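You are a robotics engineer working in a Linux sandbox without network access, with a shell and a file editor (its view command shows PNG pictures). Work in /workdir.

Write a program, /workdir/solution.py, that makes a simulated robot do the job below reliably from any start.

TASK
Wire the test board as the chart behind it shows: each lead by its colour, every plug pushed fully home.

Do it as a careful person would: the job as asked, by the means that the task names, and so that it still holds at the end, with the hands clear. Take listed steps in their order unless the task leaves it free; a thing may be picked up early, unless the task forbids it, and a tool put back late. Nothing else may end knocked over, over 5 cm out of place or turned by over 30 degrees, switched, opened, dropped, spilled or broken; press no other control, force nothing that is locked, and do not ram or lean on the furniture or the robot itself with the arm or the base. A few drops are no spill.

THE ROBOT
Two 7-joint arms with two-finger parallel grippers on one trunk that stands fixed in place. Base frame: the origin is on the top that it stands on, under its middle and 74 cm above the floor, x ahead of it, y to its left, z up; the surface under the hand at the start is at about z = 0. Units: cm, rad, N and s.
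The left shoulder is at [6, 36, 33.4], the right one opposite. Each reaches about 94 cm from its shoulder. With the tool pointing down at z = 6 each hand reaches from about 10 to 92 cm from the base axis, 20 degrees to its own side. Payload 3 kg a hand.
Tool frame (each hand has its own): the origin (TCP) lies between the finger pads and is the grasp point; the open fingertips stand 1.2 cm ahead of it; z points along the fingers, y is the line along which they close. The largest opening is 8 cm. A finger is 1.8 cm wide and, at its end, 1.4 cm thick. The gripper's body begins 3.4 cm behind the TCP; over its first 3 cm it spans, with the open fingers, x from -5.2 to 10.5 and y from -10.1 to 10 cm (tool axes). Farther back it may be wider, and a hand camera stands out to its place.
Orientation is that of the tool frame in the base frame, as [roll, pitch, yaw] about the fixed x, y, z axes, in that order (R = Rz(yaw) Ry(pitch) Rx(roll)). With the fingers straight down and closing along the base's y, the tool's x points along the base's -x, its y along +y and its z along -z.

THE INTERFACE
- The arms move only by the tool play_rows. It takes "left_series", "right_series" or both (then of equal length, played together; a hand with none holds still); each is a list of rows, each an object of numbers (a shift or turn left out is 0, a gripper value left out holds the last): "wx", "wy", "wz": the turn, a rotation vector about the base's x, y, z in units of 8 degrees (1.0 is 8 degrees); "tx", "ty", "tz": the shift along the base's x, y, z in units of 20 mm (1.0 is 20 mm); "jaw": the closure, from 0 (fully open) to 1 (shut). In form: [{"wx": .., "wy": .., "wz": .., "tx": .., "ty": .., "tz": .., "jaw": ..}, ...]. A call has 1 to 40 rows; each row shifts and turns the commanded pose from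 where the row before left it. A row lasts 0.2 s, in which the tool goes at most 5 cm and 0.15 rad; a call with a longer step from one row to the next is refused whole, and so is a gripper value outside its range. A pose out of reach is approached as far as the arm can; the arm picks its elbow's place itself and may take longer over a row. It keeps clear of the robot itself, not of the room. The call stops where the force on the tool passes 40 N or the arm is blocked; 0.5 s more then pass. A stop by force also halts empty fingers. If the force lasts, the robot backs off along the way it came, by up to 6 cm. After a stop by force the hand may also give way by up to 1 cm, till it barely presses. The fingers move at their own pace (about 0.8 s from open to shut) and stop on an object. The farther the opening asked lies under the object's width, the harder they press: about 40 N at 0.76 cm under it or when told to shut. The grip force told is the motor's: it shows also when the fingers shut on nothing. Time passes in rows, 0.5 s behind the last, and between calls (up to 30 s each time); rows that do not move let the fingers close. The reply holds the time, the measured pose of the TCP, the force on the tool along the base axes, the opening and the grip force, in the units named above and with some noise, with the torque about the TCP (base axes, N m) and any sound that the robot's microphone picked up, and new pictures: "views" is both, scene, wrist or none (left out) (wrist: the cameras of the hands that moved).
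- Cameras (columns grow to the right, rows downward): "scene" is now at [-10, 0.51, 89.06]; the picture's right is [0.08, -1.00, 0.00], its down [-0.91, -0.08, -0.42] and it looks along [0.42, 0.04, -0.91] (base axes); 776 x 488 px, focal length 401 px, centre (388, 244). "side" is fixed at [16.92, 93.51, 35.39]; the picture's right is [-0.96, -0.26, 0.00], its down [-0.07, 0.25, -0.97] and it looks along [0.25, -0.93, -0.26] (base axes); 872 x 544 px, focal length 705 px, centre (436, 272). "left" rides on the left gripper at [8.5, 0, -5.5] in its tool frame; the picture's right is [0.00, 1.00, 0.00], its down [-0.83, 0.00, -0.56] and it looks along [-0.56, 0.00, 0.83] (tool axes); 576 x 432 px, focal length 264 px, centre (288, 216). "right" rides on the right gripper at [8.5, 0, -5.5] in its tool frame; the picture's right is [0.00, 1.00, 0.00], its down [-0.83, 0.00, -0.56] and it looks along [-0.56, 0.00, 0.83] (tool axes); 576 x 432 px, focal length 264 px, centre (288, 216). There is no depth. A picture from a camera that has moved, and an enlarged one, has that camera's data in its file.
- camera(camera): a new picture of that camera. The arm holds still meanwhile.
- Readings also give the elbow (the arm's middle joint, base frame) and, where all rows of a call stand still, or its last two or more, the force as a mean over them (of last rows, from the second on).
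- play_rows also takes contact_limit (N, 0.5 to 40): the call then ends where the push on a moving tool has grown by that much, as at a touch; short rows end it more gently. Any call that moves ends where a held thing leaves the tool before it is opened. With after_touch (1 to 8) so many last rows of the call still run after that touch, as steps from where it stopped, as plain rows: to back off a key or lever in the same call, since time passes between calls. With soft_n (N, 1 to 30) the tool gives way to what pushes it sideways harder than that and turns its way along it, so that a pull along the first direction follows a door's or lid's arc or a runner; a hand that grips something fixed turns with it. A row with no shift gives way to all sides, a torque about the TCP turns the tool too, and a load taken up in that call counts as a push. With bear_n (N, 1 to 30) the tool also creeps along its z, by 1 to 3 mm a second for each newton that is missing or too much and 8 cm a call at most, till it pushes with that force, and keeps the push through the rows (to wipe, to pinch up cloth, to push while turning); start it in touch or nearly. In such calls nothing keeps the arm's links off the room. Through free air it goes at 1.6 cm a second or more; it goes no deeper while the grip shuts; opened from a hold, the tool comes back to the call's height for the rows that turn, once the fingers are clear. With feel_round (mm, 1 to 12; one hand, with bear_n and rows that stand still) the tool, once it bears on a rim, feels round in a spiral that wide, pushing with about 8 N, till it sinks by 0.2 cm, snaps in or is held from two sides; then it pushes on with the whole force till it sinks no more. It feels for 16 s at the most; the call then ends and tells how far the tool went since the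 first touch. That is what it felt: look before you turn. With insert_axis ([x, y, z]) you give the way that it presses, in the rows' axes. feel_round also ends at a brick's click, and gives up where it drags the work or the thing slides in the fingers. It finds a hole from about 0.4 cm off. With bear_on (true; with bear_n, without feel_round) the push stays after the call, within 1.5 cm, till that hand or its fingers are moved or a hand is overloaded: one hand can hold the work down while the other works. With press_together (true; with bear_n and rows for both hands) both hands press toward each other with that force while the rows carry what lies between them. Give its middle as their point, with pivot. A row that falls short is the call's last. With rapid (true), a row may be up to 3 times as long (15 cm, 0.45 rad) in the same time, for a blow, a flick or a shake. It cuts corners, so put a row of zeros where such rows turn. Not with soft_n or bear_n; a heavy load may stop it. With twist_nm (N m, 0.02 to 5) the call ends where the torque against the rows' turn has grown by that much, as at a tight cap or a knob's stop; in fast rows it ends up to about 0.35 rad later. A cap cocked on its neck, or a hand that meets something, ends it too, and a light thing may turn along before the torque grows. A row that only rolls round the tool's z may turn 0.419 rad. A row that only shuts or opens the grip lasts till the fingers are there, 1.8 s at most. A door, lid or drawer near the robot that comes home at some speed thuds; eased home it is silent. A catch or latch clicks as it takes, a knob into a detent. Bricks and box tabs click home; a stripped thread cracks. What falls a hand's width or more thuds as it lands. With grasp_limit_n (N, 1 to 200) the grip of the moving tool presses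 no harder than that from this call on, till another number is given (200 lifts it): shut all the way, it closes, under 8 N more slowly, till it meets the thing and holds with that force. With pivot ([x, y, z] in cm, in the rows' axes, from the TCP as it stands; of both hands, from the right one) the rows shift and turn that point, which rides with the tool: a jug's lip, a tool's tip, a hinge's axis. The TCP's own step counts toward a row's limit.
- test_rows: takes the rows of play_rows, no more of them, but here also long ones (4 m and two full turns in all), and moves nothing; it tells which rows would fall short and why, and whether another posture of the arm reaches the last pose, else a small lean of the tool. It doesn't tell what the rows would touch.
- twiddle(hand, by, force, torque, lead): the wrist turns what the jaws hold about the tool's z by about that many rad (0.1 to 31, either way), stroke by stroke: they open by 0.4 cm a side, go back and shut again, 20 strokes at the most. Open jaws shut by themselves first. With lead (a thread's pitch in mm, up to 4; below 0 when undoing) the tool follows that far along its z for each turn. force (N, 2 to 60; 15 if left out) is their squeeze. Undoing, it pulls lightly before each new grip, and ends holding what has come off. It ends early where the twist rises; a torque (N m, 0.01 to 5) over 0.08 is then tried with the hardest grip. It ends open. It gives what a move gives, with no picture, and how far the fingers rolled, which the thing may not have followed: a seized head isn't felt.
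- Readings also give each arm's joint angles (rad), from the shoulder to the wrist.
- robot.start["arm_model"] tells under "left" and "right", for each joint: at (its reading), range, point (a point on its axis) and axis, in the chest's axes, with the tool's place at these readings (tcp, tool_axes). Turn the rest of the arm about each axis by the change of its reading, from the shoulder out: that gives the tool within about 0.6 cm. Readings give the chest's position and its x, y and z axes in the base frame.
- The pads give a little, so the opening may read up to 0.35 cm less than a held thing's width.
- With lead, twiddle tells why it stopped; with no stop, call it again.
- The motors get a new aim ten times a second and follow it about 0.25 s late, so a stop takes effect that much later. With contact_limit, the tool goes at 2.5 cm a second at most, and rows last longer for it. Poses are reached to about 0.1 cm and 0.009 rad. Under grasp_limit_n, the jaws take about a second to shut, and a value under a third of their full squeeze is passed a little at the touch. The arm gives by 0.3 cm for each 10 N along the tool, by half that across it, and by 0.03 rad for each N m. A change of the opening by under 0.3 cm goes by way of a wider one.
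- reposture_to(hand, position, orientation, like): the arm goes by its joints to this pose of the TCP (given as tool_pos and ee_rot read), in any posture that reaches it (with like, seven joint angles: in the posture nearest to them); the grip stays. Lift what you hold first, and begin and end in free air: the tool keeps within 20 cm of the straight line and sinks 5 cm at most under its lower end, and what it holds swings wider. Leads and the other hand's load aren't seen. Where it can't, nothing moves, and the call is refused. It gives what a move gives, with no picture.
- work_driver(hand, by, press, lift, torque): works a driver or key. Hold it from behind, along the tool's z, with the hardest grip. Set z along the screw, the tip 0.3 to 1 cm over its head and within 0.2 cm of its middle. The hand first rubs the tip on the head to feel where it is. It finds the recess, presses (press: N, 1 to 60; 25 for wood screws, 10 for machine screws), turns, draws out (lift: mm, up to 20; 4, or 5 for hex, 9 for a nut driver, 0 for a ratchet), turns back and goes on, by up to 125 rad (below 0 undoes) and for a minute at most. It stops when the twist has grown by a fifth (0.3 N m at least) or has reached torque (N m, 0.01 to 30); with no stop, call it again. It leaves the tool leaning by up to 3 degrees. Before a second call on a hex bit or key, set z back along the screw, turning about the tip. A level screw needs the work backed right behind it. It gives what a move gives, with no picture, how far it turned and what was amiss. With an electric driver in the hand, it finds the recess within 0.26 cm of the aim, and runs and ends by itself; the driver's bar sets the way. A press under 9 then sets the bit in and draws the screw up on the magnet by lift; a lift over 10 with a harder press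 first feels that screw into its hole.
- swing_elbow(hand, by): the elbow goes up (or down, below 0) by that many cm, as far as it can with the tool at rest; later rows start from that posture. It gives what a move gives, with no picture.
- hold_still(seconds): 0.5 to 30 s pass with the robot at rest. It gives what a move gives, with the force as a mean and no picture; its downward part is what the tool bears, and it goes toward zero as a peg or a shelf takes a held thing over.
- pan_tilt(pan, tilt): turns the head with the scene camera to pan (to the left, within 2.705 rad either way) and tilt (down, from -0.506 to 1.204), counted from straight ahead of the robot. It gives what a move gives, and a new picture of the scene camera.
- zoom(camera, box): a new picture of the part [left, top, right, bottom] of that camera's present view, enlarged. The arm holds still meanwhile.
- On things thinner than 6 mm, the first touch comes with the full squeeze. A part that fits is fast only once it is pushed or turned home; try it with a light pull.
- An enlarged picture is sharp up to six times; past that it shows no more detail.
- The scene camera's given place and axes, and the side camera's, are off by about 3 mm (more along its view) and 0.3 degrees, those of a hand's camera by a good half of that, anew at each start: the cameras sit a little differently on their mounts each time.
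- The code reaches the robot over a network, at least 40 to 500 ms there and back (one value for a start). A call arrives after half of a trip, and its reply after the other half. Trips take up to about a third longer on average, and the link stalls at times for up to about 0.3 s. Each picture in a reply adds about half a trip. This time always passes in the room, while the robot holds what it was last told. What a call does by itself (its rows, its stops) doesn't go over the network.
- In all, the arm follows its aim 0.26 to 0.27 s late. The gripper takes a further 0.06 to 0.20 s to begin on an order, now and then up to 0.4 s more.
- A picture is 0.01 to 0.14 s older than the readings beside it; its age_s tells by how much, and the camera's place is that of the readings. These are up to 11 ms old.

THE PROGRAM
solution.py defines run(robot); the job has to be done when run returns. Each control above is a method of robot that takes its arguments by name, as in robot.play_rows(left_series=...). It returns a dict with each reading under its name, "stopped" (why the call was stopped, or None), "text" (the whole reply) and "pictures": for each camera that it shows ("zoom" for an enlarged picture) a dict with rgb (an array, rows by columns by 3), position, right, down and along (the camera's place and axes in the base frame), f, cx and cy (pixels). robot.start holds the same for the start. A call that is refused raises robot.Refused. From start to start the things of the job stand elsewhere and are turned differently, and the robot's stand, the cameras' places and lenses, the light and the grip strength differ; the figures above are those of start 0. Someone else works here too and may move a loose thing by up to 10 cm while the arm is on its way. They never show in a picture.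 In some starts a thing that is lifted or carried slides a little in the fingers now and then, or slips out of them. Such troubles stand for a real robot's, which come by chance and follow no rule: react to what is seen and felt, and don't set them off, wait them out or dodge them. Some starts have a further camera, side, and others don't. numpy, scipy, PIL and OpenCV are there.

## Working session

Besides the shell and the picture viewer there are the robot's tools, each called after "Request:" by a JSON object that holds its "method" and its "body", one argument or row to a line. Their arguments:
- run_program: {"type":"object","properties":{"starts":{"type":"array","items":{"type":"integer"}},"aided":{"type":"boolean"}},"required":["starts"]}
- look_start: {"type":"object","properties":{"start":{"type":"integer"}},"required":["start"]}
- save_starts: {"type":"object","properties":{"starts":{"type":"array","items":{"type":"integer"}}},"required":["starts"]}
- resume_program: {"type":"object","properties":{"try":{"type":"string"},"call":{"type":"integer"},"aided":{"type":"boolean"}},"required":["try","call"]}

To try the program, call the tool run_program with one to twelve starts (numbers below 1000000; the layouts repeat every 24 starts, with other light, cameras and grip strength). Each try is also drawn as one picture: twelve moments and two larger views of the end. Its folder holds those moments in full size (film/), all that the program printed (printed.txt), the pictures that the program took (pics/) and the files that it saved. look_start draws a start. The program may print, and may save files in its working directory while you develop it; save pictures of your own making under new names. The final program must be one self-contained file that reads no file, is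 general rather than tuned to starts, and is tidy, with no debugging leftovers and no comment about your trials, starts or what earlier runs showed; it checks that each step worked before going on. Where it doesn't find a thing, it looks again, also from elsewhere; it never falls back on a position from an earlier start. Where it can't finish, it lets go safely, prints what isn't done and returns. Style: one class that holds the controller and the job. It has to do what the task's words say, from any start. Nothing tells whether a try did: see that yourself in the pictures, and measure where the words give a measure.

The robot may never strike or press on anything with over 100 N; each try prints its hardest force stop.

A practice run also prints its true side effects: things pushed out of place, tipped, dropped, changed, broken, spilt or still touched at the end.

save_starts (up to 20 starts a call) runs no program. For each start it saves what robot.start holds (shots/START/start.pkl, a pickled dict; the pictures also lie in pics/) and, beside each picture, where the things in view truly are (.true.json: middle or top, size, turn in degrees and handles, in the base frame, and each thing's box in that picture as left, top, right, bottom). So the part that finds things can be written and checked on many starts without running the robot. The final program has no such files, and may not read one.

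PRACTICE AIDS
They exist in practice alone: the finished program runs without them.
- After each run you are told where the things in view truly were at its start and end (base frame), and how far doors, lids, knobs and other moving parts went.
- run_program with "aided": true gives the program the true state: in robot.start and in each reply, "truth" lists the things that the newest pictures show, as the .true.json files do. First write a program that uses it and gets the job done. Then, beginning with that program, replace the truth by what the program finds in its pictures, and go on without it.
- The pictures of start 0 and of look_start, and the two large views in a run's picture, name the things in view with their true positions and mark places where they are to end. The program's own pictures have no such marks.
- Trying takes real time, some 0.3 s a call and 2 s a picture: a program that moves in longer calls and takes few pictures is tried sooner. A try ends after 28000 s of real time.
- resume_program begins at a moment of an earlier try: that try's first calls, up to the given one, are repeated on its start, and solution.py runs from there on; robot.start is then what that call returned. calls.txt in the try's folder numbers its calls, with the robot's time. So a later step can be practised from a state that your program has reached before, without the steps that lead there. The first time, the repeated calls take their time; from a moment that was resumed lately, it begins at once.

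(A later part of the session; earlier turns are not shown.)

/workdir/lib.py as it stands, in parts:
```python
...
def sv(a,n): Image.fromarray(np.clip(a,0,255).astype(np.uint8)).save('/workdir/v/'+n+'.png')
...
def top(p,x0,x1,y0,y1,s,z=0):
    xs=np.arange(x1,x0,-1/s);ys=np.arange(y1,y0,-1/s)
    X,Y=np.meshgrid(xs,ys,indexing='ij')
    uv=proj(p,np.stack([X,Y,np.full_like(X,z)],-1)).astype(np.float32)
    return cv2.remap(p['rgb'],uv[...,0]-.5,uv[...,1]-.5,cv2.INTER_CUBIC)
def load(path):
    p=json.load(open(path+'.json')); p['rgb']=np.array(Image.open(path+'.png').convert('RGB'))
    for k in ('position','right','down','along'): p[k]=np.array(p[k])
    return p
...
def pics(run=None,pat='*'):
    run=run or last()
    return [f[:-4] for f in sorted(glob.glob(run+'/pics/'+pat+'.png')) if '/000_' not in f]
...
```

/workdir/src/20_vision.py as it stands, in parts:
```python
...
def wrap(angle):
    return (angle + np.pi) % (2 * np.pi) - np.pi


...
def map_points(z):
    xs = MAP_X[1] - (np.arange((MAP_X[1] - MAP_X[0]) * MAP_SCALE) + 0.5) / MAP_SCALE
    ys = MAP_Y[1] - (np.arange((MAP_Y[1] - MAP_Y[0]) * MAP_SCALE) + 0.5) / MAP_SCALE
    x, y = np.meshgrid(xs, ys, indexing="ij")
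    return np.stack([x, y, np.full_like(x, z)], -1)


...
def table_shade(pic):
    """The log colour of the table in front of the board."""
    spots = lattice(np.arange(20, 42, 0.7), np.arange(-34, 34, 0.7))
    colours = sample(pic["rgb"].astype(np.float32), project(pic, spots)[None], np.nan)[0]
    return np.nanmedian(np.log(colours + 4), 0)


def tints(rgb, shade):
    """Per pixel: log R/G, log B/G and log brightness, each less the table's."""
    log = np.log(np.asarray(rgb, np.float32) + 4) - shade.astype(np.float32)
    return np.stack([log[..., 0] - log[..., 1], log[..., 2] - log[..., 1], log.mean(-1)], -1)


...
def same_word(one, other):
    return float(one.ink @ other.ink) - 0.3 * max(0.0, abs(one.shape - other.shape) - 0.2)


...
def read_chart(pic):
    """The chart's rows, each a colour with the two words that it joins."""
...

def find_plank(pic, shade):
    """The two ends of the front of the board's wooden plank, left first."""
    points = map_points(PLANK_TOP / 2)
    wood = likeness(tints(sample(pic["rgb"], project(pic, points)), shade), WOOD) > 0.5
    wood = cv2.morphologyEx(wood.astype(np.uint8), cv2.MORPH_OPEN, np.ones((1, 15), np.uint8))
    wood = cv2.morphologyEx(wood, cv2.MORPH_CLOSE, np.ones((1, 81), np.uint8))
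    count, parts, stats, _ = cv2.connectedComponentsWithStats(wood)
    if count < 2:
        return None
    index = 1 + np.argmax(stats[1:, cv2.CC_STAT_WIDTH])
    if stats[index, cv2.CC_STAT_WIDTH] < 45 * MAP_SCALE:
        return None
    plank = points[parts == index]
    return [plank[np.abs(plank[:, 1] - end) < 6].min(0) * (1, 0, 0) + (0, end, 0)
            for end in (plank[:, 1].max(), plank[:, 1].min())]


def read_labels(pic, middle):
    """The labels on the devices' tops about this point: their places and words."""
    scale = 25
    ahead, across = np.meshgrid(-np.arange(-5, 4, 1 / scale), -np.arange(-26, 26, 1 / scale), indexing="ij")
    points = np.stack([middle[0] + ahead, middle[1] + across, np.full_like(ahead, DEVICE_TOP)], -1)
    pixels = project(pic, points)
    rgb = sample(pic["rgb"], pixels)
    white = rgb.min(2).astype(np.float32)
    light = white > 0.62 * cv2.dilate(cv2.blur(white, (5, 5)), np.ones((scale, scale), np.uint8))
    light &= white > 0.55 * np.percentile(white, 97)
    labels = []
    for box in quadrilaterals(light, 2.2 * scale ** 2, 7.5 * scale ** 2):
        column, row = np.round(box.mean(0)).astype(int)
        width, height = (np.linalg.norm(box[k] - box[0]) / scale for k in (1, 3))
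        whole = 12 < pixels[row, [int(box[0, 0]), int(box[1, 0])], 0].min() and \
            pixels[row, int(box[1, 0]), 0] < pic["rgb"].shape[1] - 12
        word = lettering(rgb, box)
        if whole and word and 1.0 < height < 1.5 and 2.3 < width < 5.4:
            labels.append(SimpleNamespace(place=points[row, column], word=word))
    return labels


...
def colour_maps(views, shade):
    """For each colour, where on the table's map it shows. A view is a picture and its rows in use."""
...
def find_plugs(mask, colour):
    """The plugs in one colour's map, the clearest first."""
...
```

View /workdir/v/a.png

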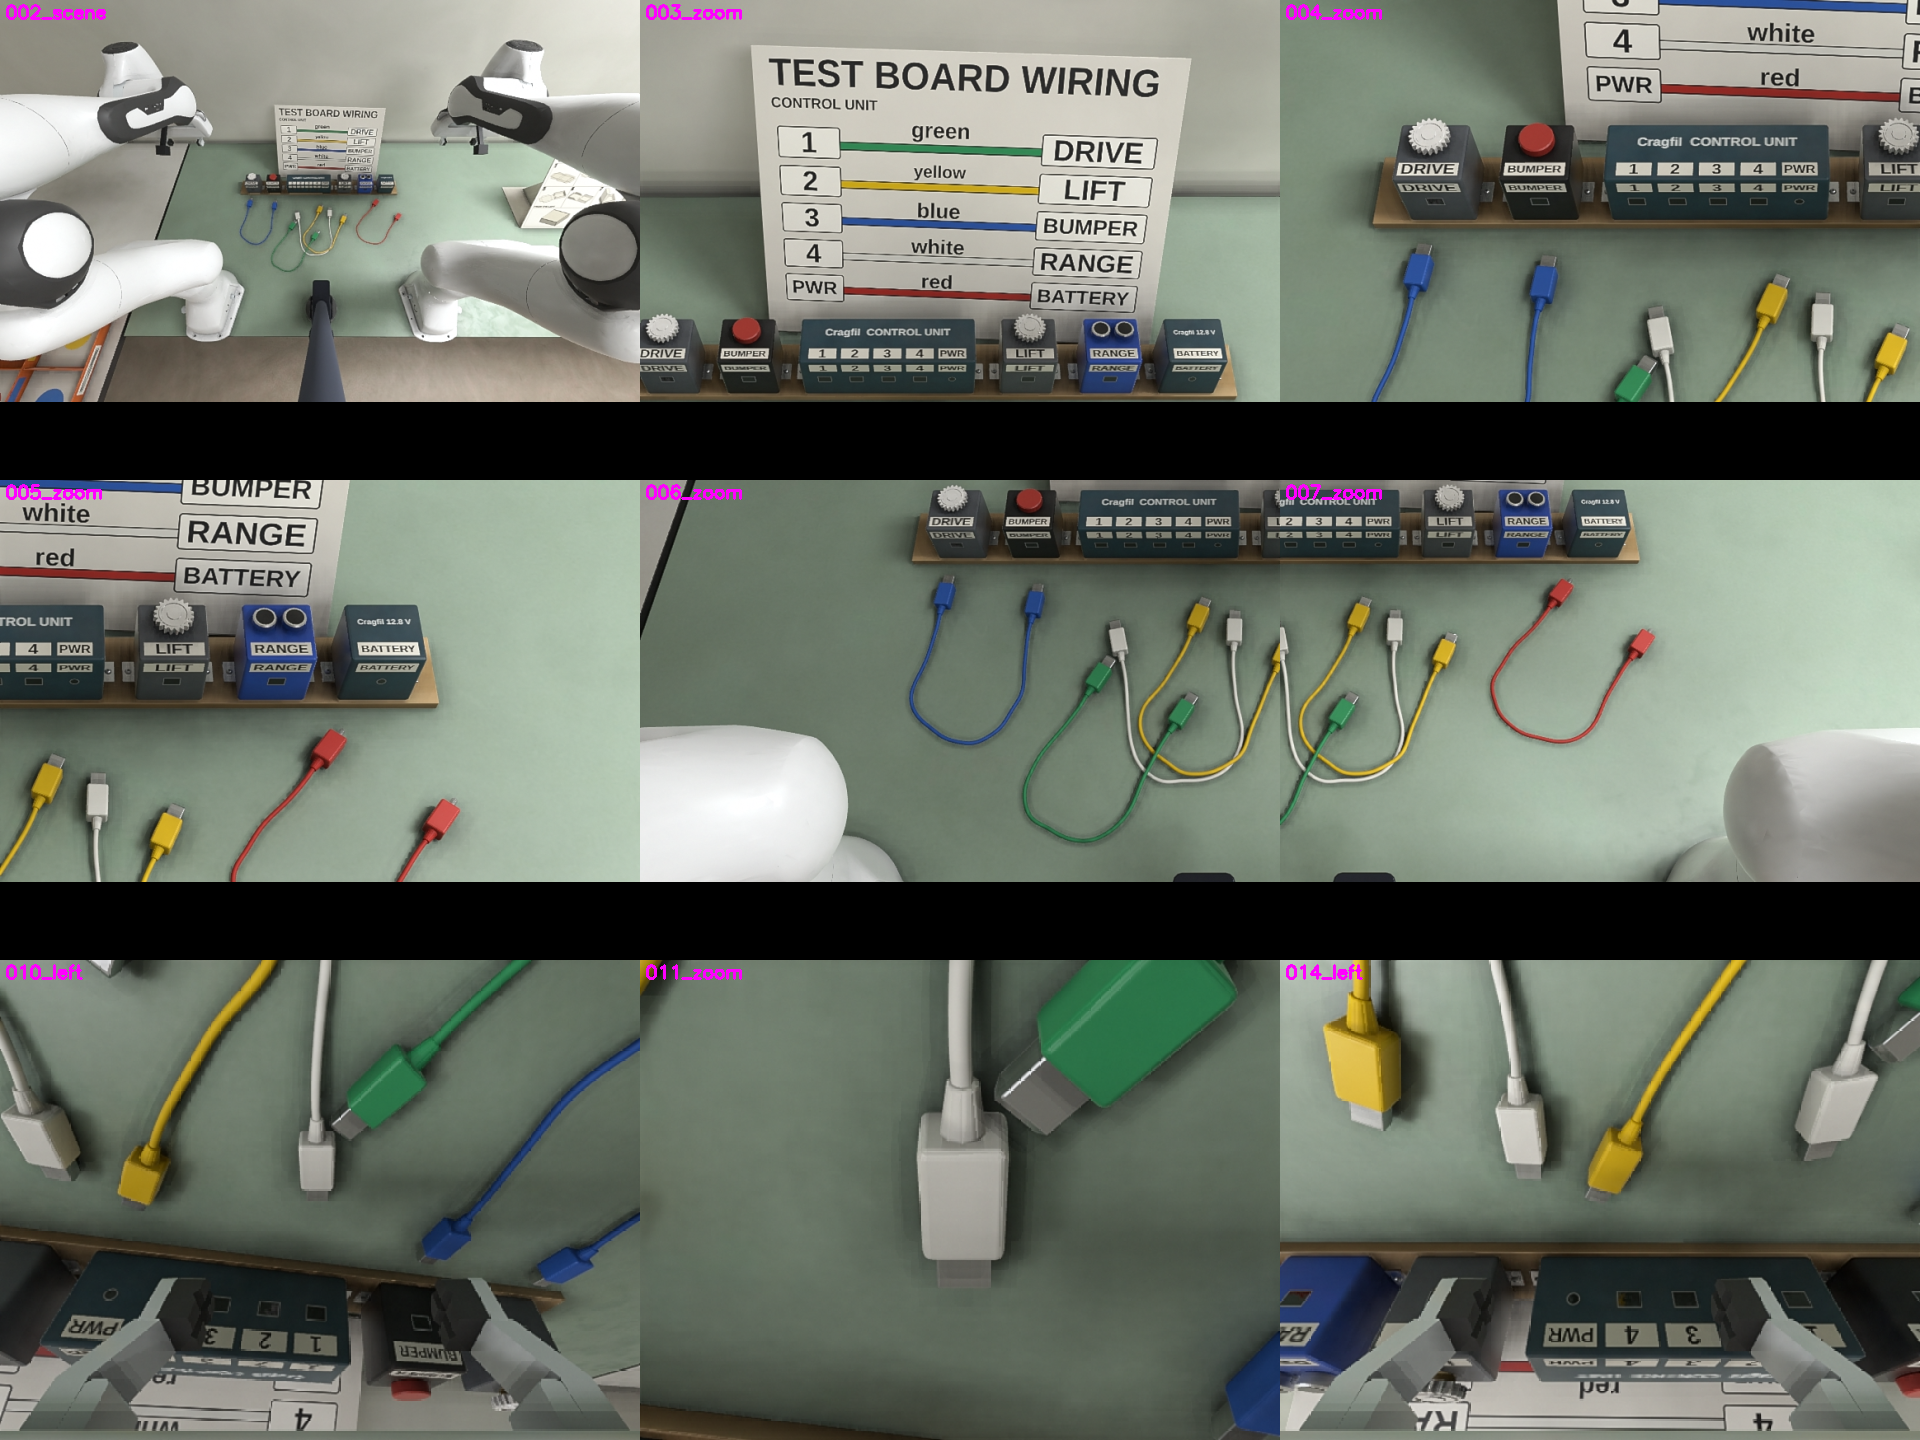

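```bash
cd /workdir && cat > t3.py <<'E'
from lib import *
exec(open('src/10_head.py').read()+open('src/20_vision.py').read())
np.set_printoptions(precision=2,suppress=True,linewidth=200)
ims=[]
for s in range(1,13):
    P=[load(g) for g in pics('runs/008_start%d'%s)]
    sh=table_shade(P[0])
    a=np.hstack([top(P[4],41,53,0,50,14,1.0),top(P[5],41,53,-50,0,14,1.0)])
    ims.append(a)
    t=tints(a,sh)
    col=t[:,690]
    k=np.argmax(col[:,0]-col[:,1])
    print(s,np.exp(sh),53-k/14,col[k],col[k+3],col[k-3])
sv(np.vstack(ims),'a')
E
python t3.py
```

```text
1 [121.55 119.95  95.  ] 44.35714285714286 [ 0.31 -0.33 -0.62] [ 0.25 -0.16 -0.6 ] [ 0.27 -0.16 -0.25]
2 [112.   123.2  105.98] 44.57142857142857 [ 0.31 -0.34 -0.78] [ 0.22 -0.22 -0.69] [ 0.26 -0.12 -0.2 ]
3 [113.26 120.34  99.29] 44.5 [ 0.32 -0.35 -0.89] [ 0.18 -0.17 -0.81] [ 0.26 -0.17 -0.63]
4 [110.54 112.81  90.11] 45.214285714285715 [ 0.29 -0.31 -0.67] [ 0.22 -0.2  -0.71] [ 0.28 -0.17 -0.58]
5 [127.44 137.65 117.8 ] 45.642857142857146 [ 0.34 -0.27 -1.01] [ 0.27 -0.15 -0.36] [ 0.    0.03 -1.18]
6 [122.61 136.13 118.66] 44.5 [ 0.32 -0.32 -1.02] [ 0.22 -0.16 -1.04] [ 0.29 -0.22 -0.8 ]
7 [ 94.67 108.21  92.72] 43.785714285714285 [ 0.3  -0.25 -0.74] [ 0.24 -0.16 -0.7 ] [ 0.27 -0.1  -0.44]
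8 [112.27 125.4  106.76] 44.35714285714286 [ 0.32 -0.3  -0.78] [ 0.23 -0.22 -0.79] [ 0.28 -0.14 -0.53]
9 [120.9  132.18 113.69] 44.785714285714285 [ 0.31 -0.32 -0.59] [ 0.25 -0.18 -0.56] [ 0.24 -0.11 -0.15]
10 [107.73 114.05  90.73] 44.785714285714285 [ 0.31 -0.33 -0.72] [ 0.24 -0.24 -0.71] [ 0.23 -0.06 -0.25]
11 [113.68 124.64 105.08] 45.214285714285715 [ 0.32 -0.33 -0.96] [ 0.27 -0.23 -0.62] [ 0.12 -0.02 -1.08]
12 [113.74 120.51  99.44] 45.0 [ 0.35 -0.34 -0.76] [ 0.29 -0.23 -0.66] [ 0.32 -0.18 -0.64]
```

View /workdir/v/a.png

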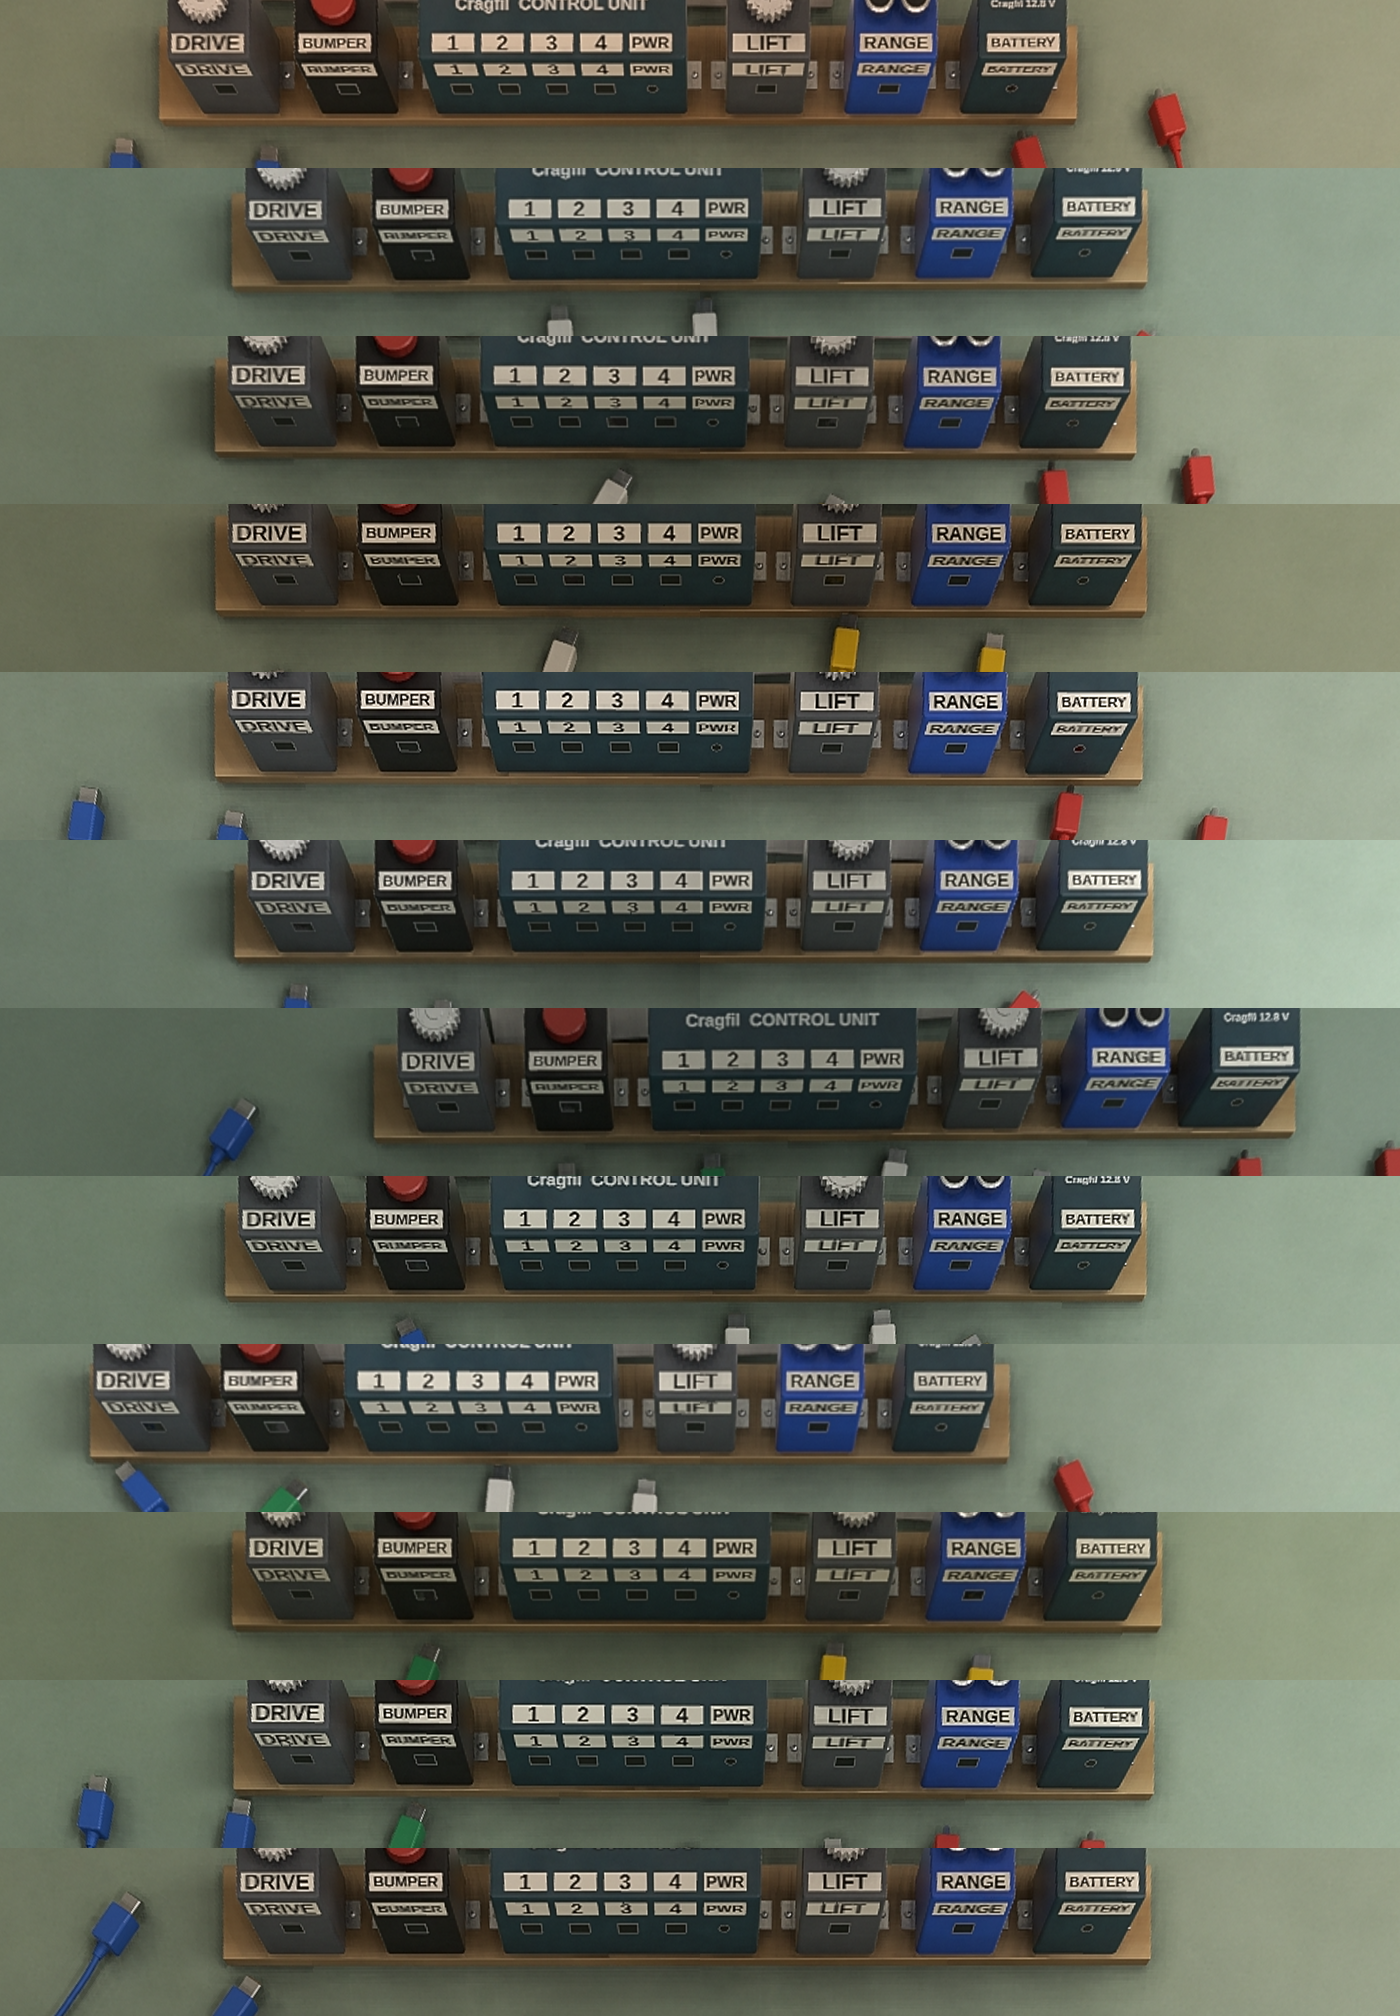

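```bash
cd /workdir && python - <<'E'
import re
s=open('src/20_vision.py').read()
a=s.index('def find_plank');b=s.index('def read_labels')
s=s[:a]+s[b:]
open('src/20_vision.py','w').write(s)
E
cat > t2.py <<'E'
from lib import *
exec(open('src/10_head.py').read()+open('src/20_vision.py').read())
import time
np.set_printoptions(precision=2,suppress=True,linewidth=200)
errs=[]
for s in range(1,13):
    f=pics('runs/008_start%d'%s);P=[load(g) for g in f]
    T=json.load(open(f'shots/{s}/pics/000_scene.true.json'))['things']
    sh=table_shade(P[0])
    rows=read_chart(P[1])
    labs=[]
    for p,dy in ((P[2],18),(P[3],-18)):
        for l in read_labels(p,np.array([46.5,dy,0])):
            if all(np.linalg.norm(l.place-o.place)>1.5 for o in labs): labs.append(l)
    labs.sort(key=lambda l:-l.place[1])
    M=np.array([[same_word(w,l.word) for l in labs] for r in rows for w in r.words])
    i,j=linear_sum_assignment(-M)
    M2=M.copy();M2[i,j]=-1
    L=np.array([l.place for l in labs])
    print(s,''.join(r.colour[0] for r in rows),len(labs),j,M[i,j].min().round(2),(M[i,j]-M2.max(1)[i]).min().round(2),L[:,0].mean().round(2),L[:,1]-L[4,1])
    t0=time.time()
    maps=colour_maps([(P[4],488),(P[5],488)],sh)
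    pts=map_points(0)
    for c in maps:
        m=maps[c]*~((pts[...,0]>L[:,0].mean()-1.5)&(pts[...,1]<L[0,1]+6.5)&(pts[...,1]>L[-1,1]-5.5))
        got=find_plugs(m,c)
        for g in got:
            t=min([t for t in T if t['name']==c+' plug'],key=lambda t:np.linalg.norm(g.centre-t['centre']))
            e=np.r_[(g.centre-t['centre'])[:2],np.degrees(wrap(g.yaw-np.radians(t['yaw']+90))),g.score]
            errs.append(e)
            if len(got)!=2 or abs(e[2])>8 or np.hypot(*e[:2])>1.2: print('   ',c,len(got),g.centre,e)
        if len(got)<2: print('   missing',c)
    if s==6: sv(np.stack([maps['red']+maps['yellow']+maps['white'],maps['green']+maps['yellow']+maps['white'],maps['blue']+maps['white']],-1)*255,'a')
print(time.time()-t0,np.percentile(errs,[2,50,98],axis=0))
E
python t2.py
```

```text
1 gybwr 10 [2 0 3 7 4 1 5 8 6 9] 0.85 0.32 45.95 [ 22.88  14.44   6.56   3.24   0.    -3.32  -6.6  -14.48 -22.96 -31.44]
    red 4 [ 41.7  -23.52   0.75] [ 0.    0.08 -0.56  1.35]
    red 4 [ 44.67 -33.46   0.75] [-0.03  0.04 -2.42  1.35]
    red 4 [ 40.25 -23.85   0.75] [-1.45 -0.25  0.68  1.03]
    red 4 [ 43.15 -33.85   0.75] [-1.55 -0.35 -2.58  0.98]
    yellow 4 [ 34.26 -13.44   0.75] [-0.24 -0.04 -2.38  1.35]
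    yellow 4 [33.37 -3.09  0.75] [-0.23 -0.09 -0.2   1.35]
    yellow 4 [ 33.05 -13.45   0.75] [-1.45 -0.05 -1.    1.09]
    yellow 4 [31.84 -3.25  0.75] [-1.76 -0.25 -1.    1.  ]
    green 4 [28.32  6.53  0.75] [-0.18 -0.07 -0.99  1.35]
    green 4 [26.92 16.72  0.75] [-0.18 -0.08  0.94  1.35]
    green 4 [26.81  6.35  0.75] [-1.69 -0.25 -1.83  1.01]
    green 4 [25.42 16.55  0.75] [-1.68 -0.25  0.38  0.98]
    blue 4 [40.59 41.23  0.75] [-0.21 -0.27  1.41  1.35]
    blue 4 [40.06 30.92  0.75] [-0.24 -0.18  1.1   1.35]
    blue 4 [38.55 30.95  0.75] [-1.75 -0.15  0.77  1.03]
    blue 4 [39.05 41.25  0.75] [-1.75 -0.25  1.42  1.03]
    white 6 [36.18  9.5   0.75] [-0.12 -0.1  -0.6   1.32]
    white 6 [34.91 19.8   0.75] [-0.19 -0.1   0.87  1.32]
    white 6 [37.75  9.7   0.75] [1.45 0.1  9.54 1.  ]
    white 6 [36.65 20.02  0.75] [ 1.55  0.12 -7.96  1.  ]
    white 6 [33.34 19.55  0.75] [  -1.76   -0.35 -175.72    0.97]
    white 6 [34.63  9.25  0.75] [  -1.67   -0.35 -178.96    0.97]
2 gybwr 10 [2 0 3 7 4 1 5 8 6 9] 0.02 -0.19 46.12 [ 22.88  14.4    6.56   3.28   0.    -3.28  -6.56 -14.4  -22.88 -31.32]
    red 4 [ 39.85 -31.28   0.75] [ 0.35 -0.08  1.25  1.35]
    red 4 [ 33.68 -39.62   0.75] [ 0.38 -0.12 -1.03  1.35]
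    red 4 [ 32.71 -38.85   0.75] [-0.59  0.65  0.13  1.15]
    red 4 [ 38.75 -30.52   0.75] [-0.75  0.68 -0.18  1.11]
    yellow 4 [ 31.69 -18.45   0.75] [ 0.09 -0.15 -2.27  1.35]
    yellow 4 [31.46 -8.09  0.75] [ 0.06 -0.19  0.26  1.35]
    yellow 4 [30.25 -8.05  0.75] [-1.15 -0.15  1.74  1.11]
    yellow 4 [ 30.12 -18.45   0.75] [-1.48 -0.15 -1.    0.97]
    green 3 [32.52  1.24  0.75] [ 0.02 -0.36 -1.23  1.35]
    green 3 [27.74 10.44  0.75] [ 0.04 -0.36  0.9   1.35]
    green 3 [26.35  9.75  0.75] [-1.35 -1.05  1.    0.98]
    blue 4 [38.36 15.26  0.75] [-0.04 -0.34 -1.05  1.35]
    blue 4 [34.23 24.79  0.75] [-0.07 -0.41  1.44  1.35]
    blue 4 [37.2  14.78  0.75] [-1.2  -0.82 -1.88  1.12]
    blue 4 [32.95 24.25  0.75] [-1.35 -0.95  1.84  1.08]
    white 11 [41.23 -0.34  0.75] [ 0.03 -0.24 -1.31  1.35]
    white 11 [40.76  9.99  0.75] [ 0.06 -0.31  0.44  1.34]
    white 11 [40.05 -0.39  0.75] [-1.15 -0.29 -0.64  1.14]
    white 11 [42.46 63.45  0.75] [  1.76  53.15 176.15   1.09]
    white 11 [54.44 63.85  0.75] [13.74 53.55  7.28  0.96]
    white 11 [52.17 63.85  0.75] [11.47 53.55  7.11  0.92]
    white 11 [47.43 63.85  0.75] [ 6.73 53.55  7.07  0.92]
    white 11 [50.16 63.85  0.75] [ 9.46 53.55  6.99  0.92]
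    white 11 [44.74 63.85  0.75] [ 4.04 53.55  7.04  0.91]
    white 11 [45.9  63.85  0.75] [ 5.2  53.55  6.96  0.91]
    white 11 [51.05 63.95  0.75] [10.35 53.65  9.    0.83]
3 gybwr 10 [2 0 3 7 4 1 5 8 6 9] 0.79 0.34 46.15 [ 23.08  14.52   6.64   3.32   0.    -3.28  -6.6  -14.52 -23.   -31.48]
    red 4 [ 42.88 -35.66   0.75] [-0.02  0.84 -2.06  1.35]
    red 4 [ 41.97 -25.35   0.75] [ 0.17  0.75 -0.81  1.35]
    red 4 [ 41.35 -35.75   0.75] [-1.55  0.75 -1.74  0.97]
    red 4 [ 40.33 -25.45   0.75] [ -1.47   0.65 167.87   0.96]
    yellow 3 [39.33 -8.55  0.75] [-0.07  0.85  1.26  1.35]
    yellow 3 [ 34.29 -17.66   0.75] [-0.01  0.84 -0.76  1.35]
    yellow 3 [37.95 -7.85  0.75] [-1.45  1.55  1.    1.  ]
    green 4 [37.37 22.99  0.75] [-0.03  0.79  1.61  1.35]
    green 4 [35.6  11.91  0.75] [ 0.    0.81 -0.41  1.35]
    green 4 [36.1  22.85  0.75] [-1.3   0.65  0.    1.09]
    green 4 [34.31 11.95  0.75] [-1.29  0.85  0.    1.08]
    blue 4 [38.25 32.97  0.75] [ 0.05  0.77 -0.22  1.35]
    blue 4 [33.84 42.42  0.75] [0.04 0.82 1.57 1.35]
    blue 4 [36.64 32.24  0.75] [  -1.56    0.04 -178.56    0.96]
    blue 4 [32.23 41.64  0.75] [  -1.57    0.04 -176.91    0.94]
    white 5 [41.17  6.54  0.75] [-0.03  0.74  1.13  1.35]
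    white 5 [35.97 -2.45  0.75] [-0.03  0.75  0.01  1.33]
    white 5 [ 23.44 -56.05   0.75] [-12.56 -52.85 -61.26   1.27]
    white 5 [ 23.5  -54.69   0.75] [-12.5  -51.49 -61.02   1.1 ]
    white 5 [ 23.6  -53.22   0.75] [-12.4  -50.02 114.47   0.9 ]
4 gybwr 10 [2 0 3 7 4 1 5 8 6 9] 0.06 -0.16 46.86 [ 23.28  14.64   6.64   3.32   0.    -3.36  -6.72 -14.72 -23.32 -31.92]
    red 4 [ 34.84 -32.76   0.75] [ 0.64  0.04 -1.91  1.35]
    red 4 [ 32.33 -22.58   0.75] [ 0.63  0.12 -0.19  1.35]
    red 4 [ 30.95 -22.85   0.75] [-0.75 -0.15  0.28  1.05]
    red 4 [ 33.35 -33.05   0.75] [-0.85 -0.25 -0.71  1.01]
    yellow 4 [ 42.69 -10.29   0.75] [0.69 0.31 1.19 1.35]
    yellow 4 [ 41.23 -20.74   0.75] [ 0.63  0.16 -1.75  1.35]
    yellow 4 [ 41.31 -10.08   0.75] [-0.69  0.52  2.53  1.12]
    yellow 4 [ 39.85 -20.51   0.75] [-0.75  0.39 -1.63  1.1 ]
    green 4 [34.53 11.16  0.75] [ 0.53  0.46 -0.41  1.35]
    green 4 [31.47 21.23  0.75] [0.47 0.53 1.42 1.35]
    green 4 [33.33 10.81  0.75] [-0.67  0.11  0.38  1.12]
    green 4 [30.23 20.84  0.75] [-0.77  0.14  1.21  1.1 ]
    blue 4 [38.61 29.87  0.75] [0.51 0.67 0.23 1.35]
    blue 4 [36.44 40.16  0.75] [0.54 0.76 1.47 1.35]
    blue 4 [34.74 39.75  0.75] [  -1.16    0.35 -179.31    0.92]
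    blue 4 [36.75 29.45  0.75] [ -1.35   0.25 176.46   0.9 ]
    white 5 [41.7  10.08  0.75] [0.7  0.48 2.33 1.35]
    white 5 [38.13  0.22  0.75] [0.53 0.42 1.15 1.32]
    white 5 [39.38 -0.19  0.75] [1.78 0.01 4.39 1.14]
    white 5 [40.05 10.65  0.75] [ -0.95   1.05 175.39   0.85]
    white 5 [ 23.76 -56.48   0.75] [-13.84 -56.28 -75.33   0.81]
5 gybwr 10 [2 0 3 7 4 1 5 8 6 9] 0.33 0.18 46.91 [ 23.2   14.64   6.64   3.32   0.    -3.32  -6.64 -14.6  -23.2  -31.72]
    red 4 [ 42.9  -26.25   0.75] [ 0.8   0.35 -0.41  1.35]
    red 4 [ 41.2  -36.55   0.75] [ 0.7   0.25 -2.23  1.35]
    red 4 [ 41.23 -25.95   0.75] [ -0.87   0.65 176.12   0.97]
    red 4 [ 39.33 -36.15   0.75] [  -1.17    0.65 -179.69    0.9 ]
    yellow 4 [ 35.63 -13.21   0.75] [0.63 0.49 1.98 1.35]
    yellow 4 [ 29.03 -21.34   0.75] [0.53 0.56 0.27 1.35]
    yellow 4 [ 34.55 -12.45   0.75] [-0.45  1.25 -0.01  1.09]
    yellow 4 [ 27.65 -20.25   0.75] [ -0.85   1.65 178.95   0.91]
    green 4 [31.99 20.39  0.75] [0.59 0.69 1.56 1.35]
    green 4 [29.76 10.13  0.75] [ 0.56  0.63 -0.06  1.35]
    green 4 [30.54 20.65  0.75] [-0.86  0.95  1.68  1.01]
    green 4 [28.15 10.45  0.75] [-1.05  0.95  1.11  0.94]
    blue 4 [40.54 33.64  0.75] [0.74 0.84 0.43 1.35]
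    blue 4 [42.19 44.03  0.75] [0.79 0.93 2.45 1.34]
    blue 4 [39.05 33.85  0.75] [-0.75  1.05  1.78  1.04]
    blue 4 [40.42 44.25  0.75] [-0.98  1.15  1.88  0.88]
    white 3 [36.12  4.45  0.75] [0.62 0.65 1.83 1.34]
    white 3 [30.5  -4.42  0.75] [0.5  0.58 0.43 1.34]
    white 3 [ 24.04 -56.69   0.75] [ -5.96 -51.69 -60.62   0.82]
6 gybwr 10 [2 0 3 7 4 1 5 8 6 9] 0.85 0.33 46.11 [ 22.92  14.44   6.56   3.28   0.    -3.28  -6.6  -14.48 -22.96 -31.48]
    red 4 [ 40.67 -22.78   0.75] [ 0.17 -0.48  1.    1.35]
    red 4 [ 34.26 -30.96   0.75] [ 0.16 -0.46 -0.61  1.35]
    red 4 [ 33.32 -30.21   0.75] [-0.78  0.29  0.49  1.13]
    red 4 [ 39.55 -22.02   0.75] [-0.95  0.28 -1.5   1.11]
    yellow 4 [37.45  0.21  0.75] [ 0.05 -0.39  1.61  1.35]
    yellow 4 [32.95 -9.1   0.75] [-0.05 -0.3  -0.17  1.35]
    yellow 4 [36.05  0.65  0.75] [-1.35  0.05 -1.42  1.07]
    yellow 4 [31.65 -8.55  0.75] [-1.35  0.25 -1.7   1.04]
    green 4 [30.11 10.89  0.75] [-0.09 -0.41  0.98  1.35]
    green 4 [25.96  1.98  0.75] [ 0.06 -0.32 -0.12  1.35]
    green 4 [24.61  2.69  0.75] [-1.29  0.39 -1.84  0.98]
    green 4 [28.75 11.65  0.75] [-1.45  0.35  0.06  0.98]
    blue 4 [40.25 28.92  0.75] [-0.05 -0.58  1.48  1.35]
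    blue 4 [39.14 18.64  0.75] [-0.06 -0.46  0.09  1.35]
    blue 4 [37.81 18.75  0.75] [-1.39 -0.35  0.18  1.08]
    blue 4 [38.75 29.05  0.75] [-1.55 -0.45  2.    1.03]
    white 14 [34.59  8.94  0.75] [ 0.09 -0.56  1.92  1.34]
    white 14 [35.91 -3.84  0.75] [ 0.21 -0.44  0.62  1.32]
    white 14 [42.35 63.35  0.75] [  7.85  53.85 168.     1.21]
    white 14 [ 23.58 -56.44   0.75] [-12.12 -53.04 -89.56   0.98]
    white 14 [54.82 63.85  0.75] [20.32 54.35  0.    0.95]
    white 14 [44.66 63.85  0.75] [ 10.16  54.35 156.     0.89]
    white 14 [46.29 63.85  0.75] [ 11.79  54.35 156.     0.88]
    white 14 [47.84 63.85  0.75] [ 13.34  54.35 156.     0.88]
    white 14 [50.25 63.85  0.75] [ 15.75  54.35 156.     0.87]
    white 14 [48.7  63.85  0.75] [ 14.2   54.35 156.     0.87]
    white 14 [52.65 63.85  0.75] [18.15 54.35  0.    0.87]
    white 14 [51.8  63.85  0.75] [17.3  54.35  0.    0.87]
    white 14 [37.65 -3.95  0.75] [ 1.95 -0.55 -1.51  0.84]
    white 14 [ 23.79 -54.7    0.75] [-11.91 -51.3   77.13   0.69]
7 gybwr 10 [2 0 3 7 4 1 5 8 6 9] 0.77 0.33 45.41 [ 22.96  14.48   6.6    3.28   0.    -3.32  -6.6  -14.52 -23.04 -31.56]
    red 4 [ 40.77 -39.15   0.75] [-0.43 -0.65 -1.79  1.35]
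    red 4 [ 41.46 -49.56   0.75] [-0.44 -0.66 -2.11  1.34]
    red 4 [ 40.04 -49.55   0.75] [-1.86 -0.65 -2.25  1.04]
    red 4 [ 39.14 -39.15   0.75] [ -2.06  -0.65 165.57   0.94]
    yellow 4 [ 30.63 -21.09   0.75] [-0.77 -0.59 -1.04  1.35]
    yellow 4 [ 27.2  -11.28   0.75] [-0.8  -0.68 -0.26  1.35]
    yellow 4 [ 25.7  -11.77   0.75] [-2.3  -1.17 -0.38  0.96]
    yellow 4 [ 29.13 -21.55   0.75] [-2.27 -1.05 -0.63  0.96]
    green 4 [40.15 -0.92  0.75] [-0.75 -0.52 -0.61  1.35]
    green 4 [39.49  9.48  0.75] [-0.81 -0.52  1.36  1.35]
    green 4 [38.92 -1.02  0.75] [-1.98 -0.62 -1.7   1.13]
    green 4 [38.25  9.4   0.75] [-2.05 -0.6   1.28  1.11]
    blue 4 [38.48 24.99  0.75] [-1.02 -0.51  0.81  1.35]
    blue 4 [44.16 33.6   0.75] [-1.04 -0.6   2.8   1.3 ]
    blue 4 [37.12 25.85  0.75] [-2.38  0.35  2.    0.99]
    blue 4 [42.8  34.45  0.75] [-2.4   0.25  2.    0.99]
    white 4 [ 39.15 -24.14   0.75] [-0.45 -0.64 -1.1   1.35]
    white 4 [ 40.63 -13.78   0.75] [-0.67 -0.58  1.09  1.34]
    white 4 [ 39.25 -13.65   0.75] [ -2.05  -0.45 173.     1.  ]
    white 4 [ 23.45 -56.73   0.75] [-16.15 -33.23 -91.3    0.72]
8 gybwr 10 [2 0 3 7 4 1 5 8 6 9] 0.01 -0.22 45.94 [ 23.04  14.52   6.64   3.32   0.    -3.28  -6.56 -14.48 -23.   -31.48]
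    red 4 [ 38.14 -29.13   0.75] [-0.06 -0.03  0.26  1.35]
    red 4 [ 35.42 -39.2    0.75] [-0.08 -0.   -1.68  1.35]
    red 4 [ 36.53 -28.65   0.75] [ -1.67   0.45 172.98   0.96]
    red 4 [ 33.64 -38.65   0.75] [  -1.86    0.55 -175.82    0.89]
    yellow 4 [ 39.28 -20.5    0.75] [-0.32  0.   -2.7   1.35]
    yellow 4 [ 33.47 -11.93   0.75] [-0.23 -0.13 -2.68  1.35]
    yellow 4 [ 32.05 -12.85   0.75] [-1.65 -1.05 -2.    0.91]
    yellow 4 [ 37.75 -21.45   0.75] [-1.85 -0.95 -2.78  0.83]
    green 3 [34.7  12.15  0.75] [-0.3   0.05  0.09  1.35]
    green 3 [33.64 22.51  0.75] [-0.26  0.11  1.53  1.35]
    green 3 [32.05 22.25  0.75] [-1.85 -0.15 -0.56  0.97]
    blue 4 [40.5  20.17  0.75] [-0.2  -0.03 -0.97  1.35]
    blue 4 [36.03 29.61  0.75] [-0.27  0.01  1.55  1.35]
    blue 4 [39.25 19.61  0.75] [-1.45 -0.59 -0.06  1.1 ]
    blue 4 [34.85 29.05  0.75] [-1.45 -0.55  1.11  1.1 ]
    white 7 [40.74 -2.66  0.75] [-0.16  0.04  1.15  1.35]
    white 7 [ 40.99 -13.1    0.75] [-0.21  0.   -1.34  1.32]
    white 7 [39.55 -2.7   0.75] [-1.35  0.    0.87  1.12]
    white 7 [ 39.83 -13.25   0.75] [  -1.37   -0.15 -171.29    1.04]
    white 7 [ 42.85 -13.05   0.75] [1.65 0.05 3.56 0.97]
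    white 7 [ 23.06 -56.25   0.75] [-18.14 -43.15 -97.87   0.94]
    white 7 [ 23.31 -54.47   0.75] [-17.89 -41.37  69.89   0.72]
9 gybwr 10 [2 0 3 7 4 1 5 8 6 9] 0.85 0.34 46.36 [ 22.96  14.48   6.6    3.32   0.    -3.28  -6.56 -14.48 -22.96 -31.44]
    red 4 [ 38.75 -17.29   0.75] [ 0.35 -0.09 -1.24  1.35]
    red 4 [ 43.08 -26.73   0.75] [ 0.28 -0.13 -2.58  1.35]
    red 4 [ 37.35 -17.85   0.75] [-1.05 -0.65 -1.    1.02]
    red 4 [ 41.55 -27.35   0.75] [-1.25 -0.75 -2.66  0.93]
    yellow 3 [27.93  2.63  0.75] [ 0.13 -0.07  1.1   1.35]
    yellow 3 [27.15 -7.74  0.75] [ 0.15 -0.14 -1.47  1.35]
    yellow 3 [26.25  2.75  0.75] [-1.55  0.05  0.94  0.93]
    green 4 [35.74 21.08  0.75] [ 0.14 -0.12  0.63  1.35]
    green 4 [41.15 30.16  0.75] [ 0.25 -0.14  0.93  1.34]
    green 4 [34.5  21.87  0.75] [-1.1   0.67  1.41  1.01]
    green 4 [39.85 31.25  0.75] [-1.05  0.95  0.79  0.94]
    blue 4 [42.4  39.81  0.75] [ 0.3  -0.29 -1.21  1.35]
    blue 4 [35.83 47.9   0.75] [ 0.23 -0.3   1.27  1.35]
    blue 4 [41.35 39.01  0.75] [-0.75 -1.09 -0.27  1.13]
    blue 4 [34.85 47.    0.75] [-0.75 -1.2  -1.38  1.13]
    white 4 [41.88 14.39  0.75] [ 0.18 -0.21  1.84  1.35]
    white 4 [40.88  4.05  0.75] [ 0.28 -0.15  0.43  1.32]
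    white 4 [40.65 14.55  0.75] [-1.05 -0.05  5.46  1.12]
    white 4 [42.65  3.88  0.75] [ 2.05 -0.32  2.02  1.05]
10 gybwr 10 [2 0 3 7 4 1 5 8 6 9] 0.25 0.09 46.41 [ 23.2   14.64   6.68   3.32   0.    -3.36  -6.68 -14.64 -23.28 -31.88]
    red 4 [ 31.58 -16.95   0.75] [ 0.18 -0.85 -0.01  1.35]
    red 4 [ 31.35 -27.49   0.75] [ 0.15 -0.89 -1.55  1.35]
    red 4 [ 29.75 -27.45   0.75] [-1.45 -0.85 -3.    0.97]
    red 4 [ 29.95 -16.95   0.75] [ -1.45  -0.85 172.52   0.96]
    yellow 4 [41.32 -9.43  0.75] [ 0.22 -0.73  0.02  1.35]
    yellow 4 [ 40.38 -19.91   0.75] [ 0.08 -0.81 -2.03  1.35]
    yellow 4 [ 38.65 -19.71   0.75] [ -1.65  -0.61 170.27   0.95]
    yellow 4 [39.53 -9.25  0.75] [ -1.57  -0.55 179.45   0.94]
    green 4 [41.12 20.04  0.75] [ 0.12 -0.46  1.54  1.35]
    green 4 [37.54 10.2   0.75] [ 0.14 -0.5   0.04  1.35]
    green 4 [39.75 20.45  0.75] [-1.25 -0.05  1.04  1.06]
    green 4 [36.15 10.65  0.75] [-1.25 -0.05  0.    1.03]
    blue 4 [34.3  27.65  0.75] [ 0.1  -0.35 -0.22  1.35]
    blue 4 [37.41 37.62  0.75] [ 0.11 -0.38  1.33  1.34]
    blue 4 [35.95 38.05  0.75] [-1.35  0.05  1.91  1.04]
    blue 4 [32.75 28.15  0.75] [-1.45  0.15  1.    0.97]
    white 12 [34.14  3.53  0.75] [ 0.14 -0.57  1.42  1.33]
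    white 12 [31.36 -6.62  0.75] [ 0.16 -0.72 -0.42  1.32]
    white 12 [35.45  3.15  0.75] [ 1.45 -0.95  8.    1.04]
    white 12 [29.85 -6.25  0.75] [  -1.35   -0.35 -174.08    0.99]
    white 12 [54.51 63.85  0.75] [20.51 59.75 23.18  0.92]
    white 12 [52.2  63.85  0.75] [  18.2    59.75 -173.09    0.89]
    white 12 [50.65 63.85  0.75] [  16.65   59.75 -173.06    0.88]
    white 12 [48.78 63.86  0.75] [  14.78   59.76 -172.91    0.88]
    white 12 [33.16 -7.14  0.75] [ 1.96 -1.24 -4.31  0.87]
    white 12 [46.91 63.87  0.75] [  12.91   59.77 -172.75    0.87]
    white 12 [43.83 63.89  0.75] [   9.83   59.79 -167.4     0.85]
    white 12 [45.59 63.91  0.75] [  11.59   59.81 -172.14    0.83]
11 gybwr 10 [2 0 3 7 4 1 5 8 6 9] 0.13 -0.11 46.49 [ 23.04  14.52   6.64   3.32   0.    -3.28  -6.56 -14.48 -22.96 -31.48]
    red 4 [ 40.51 -17.54   0.75] [ 0.41 -0.44 -0.5   1.35]
    red 4 [ 40.11 -27.93   0.75] [ 0.41 -0.43 -1.77  1.35]
    red 4 [ 39.21 -17.45   0.75] [-0.89 -0.35  0.64  1.11]
    red 4 [ 38.45 -27.85   0.75] [ -1.25  -0.35 171.98   0.96]
    yellow 4 [ 28.28 -11.41   0.75] [ 0.28 -0.41 -2.08  1.35]
    yellow 4 [26.44 -1.16  0.75] [ 0.24 -0.46 -0.03  1.35]
    yellow 4 [ 26.94 -11.55   0.75] [-1.06 -0.55  0.39  1.07]
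    yellow 4 [25.05 -1.35  0.75] [-1.15 -0.65  2.    1.05]
    green 4 [41.74 21.03  0.75] [ 0.44 -0.47  1.79  1.35]
    green 4 [38.04 11.34  0.75] [ 0.34 -0.36  0.72  1.35]
    green 4 [40.35 21.45  0.75] [-0.95 -0.05  1.    1.05]
    green 4 [36.55 11.85  0.75] [-1.15  0.15  1.    0.98]
    blue 4 [42.01 33.08  0.75] [ 0.51 -0.52  0.04  1.35]
    blue 4 [43.66 43.34  0.75] [ 0.56 -0.56  2.41  1.35]
    blue 4 [40.55 33.25  0.75] [-0.95 -0.35 -0.15  1.05]
    blue 4 [42.05 43.55  0.75] [-1.05 -0.35  1.83  0.96]
    white 16 [39.28 -9.62  0.75] [ 0.38 -0.52 -1.69  1.32]
    white 16 [38.52  0.75  0.75] [ 0.32 -0.45  0.18  1.32]
    white 16 [37.35  0.55  0.75] [  -0.85   -0.65 -168.64    1.08]
    white 16 [ 23.95 -56.6    0.75] [-14.95 -47.5  -96.11   0.98]
    white 16 [40.35  0.87  0.75] [ 2.15 -0.33 -4.67  0.97]
    white 16 [41.05 -9.56  0.75] [ 2.15 -0.46 -2.29  0.97]
    white 16 [54.43 63.85  0.75] [16.23 62.65  6.36  0.96]
    white 16 [52.65 63.85  0.75] [14.45 62.65  6.26  0.92]
    white 16 [51.15 63.85  0.75] [12.95 62.65  6.26  0.92]
    white 16 [49.65 63.85  0.75] [11.45 62.65  6.25  0.92]
    white 16 [48.16 63.85  0.75] [ 9.96 62.65  6.19  0.92]
    white 16 [46.59 63.85  0.75] [  8.39  62.65 165.74   0.92]
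    white 16 [44.76 63.85  0.75] [  6.56  62.65 165.87   0.92]
    white 16 [43.38 63.85  0.75] [  5.18  62.65 166.02   0.92]
    white 16 [42.12 63.45  0.75] [  3.92  62.25 174.57   0.86]
    white 16 [ 24.13 -54.96   0.75] [-14.77 -45.86  74.83   0.67]
12 gybwr 10 [2 0 3 7 4 1 5 8 6 9] 0.79 0.29 46.55 [ 23.2   14.64   6.68   3.32   0.    -3.32  -6.64 -14.64 -23.16 -31.72]
    red 4 [ 32.92 -30.44   0.75] [ 0.42 -0.24 -0.22  1.35]
    red 4 [ 35.49 -40.59   0.75] [ 0.39 -0.29 -1.62  1.35]
    red 4 [ 31.45 -30.75   0.75] [-1.05 -0.55 -0.49  1.  ]
    red 4 [ 33.75 -40.96   0.75] [-1.35 -0.66 -0.9   0.86]
    yellow 4 [ 34.95 -19.34   0.75] [ 0.25 -0.14 -2.36  1.35]
    yellow 4 [33.62 -9.01  0.75] [ 0.22 -0.21 -1.71  1.35]
    yellow 4 [32.15 -9.15  0.75] [-1.25 -0.35 -2.23  1.03]
    yellow 4 [ 33.45 -19.45   0.75] [-1.25 -0.25 -0.98  1.02]
    green 4 [36.8  12.2   0.75] [0.3  0.1  1.63 1.35]
    green 4 [34.64  1.96  0.75] [0.24 0.06 0.08 1.35]
    green 4 [35.35 12.45  0.75] [-1.15  0.35  1.22  1.04]
    green 4 [33.15  2.25  0.75] [-1.25  0.35  0.39  1.01]
    blue 4 [41.43 33.34  0.75] [0.23 0.24 1.4  1.31]
    blue 4 [47.42 41.94  0.75] [0.32 0.34 4.28 1.18]
    blue 4 [40.05 34.25  0.75] [-1.15  1.15  2.27  0.95]
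    blue 4 [46.09 42.76  0.75] [-1.01  1.16  2.75  0.92]
    white 6 [ 35.83 -12.72   0.75] [ 0.33 -0.12 -0.76  1.34]
    white 6 [36.6  -2.27  0.75] [ 0.3  -0.07  0.91  1.32]
    white 6 [35.45 -2.25  0.75] [  -0.85   -0.05 -178.93    1.05]
    white 6 [38.45 -2.43  0.75] [ 2.15 -0.23  1.11  0.97]
    white 6 [ 37.38 -13.05   0.75] [ 1.88 -0.45 -7.12  0.95]
    white 6 [ 23.63 -56.52   0.75] [-11.87 -43.92 -89.78   0.82]
0.7334225177764893 [[ -13.07  -50.53 -176.26    0.82]
 [  -0.16   -0.09    0.26    1.1 ]
 [  16.4    62.65  174.9     1.35]]
```

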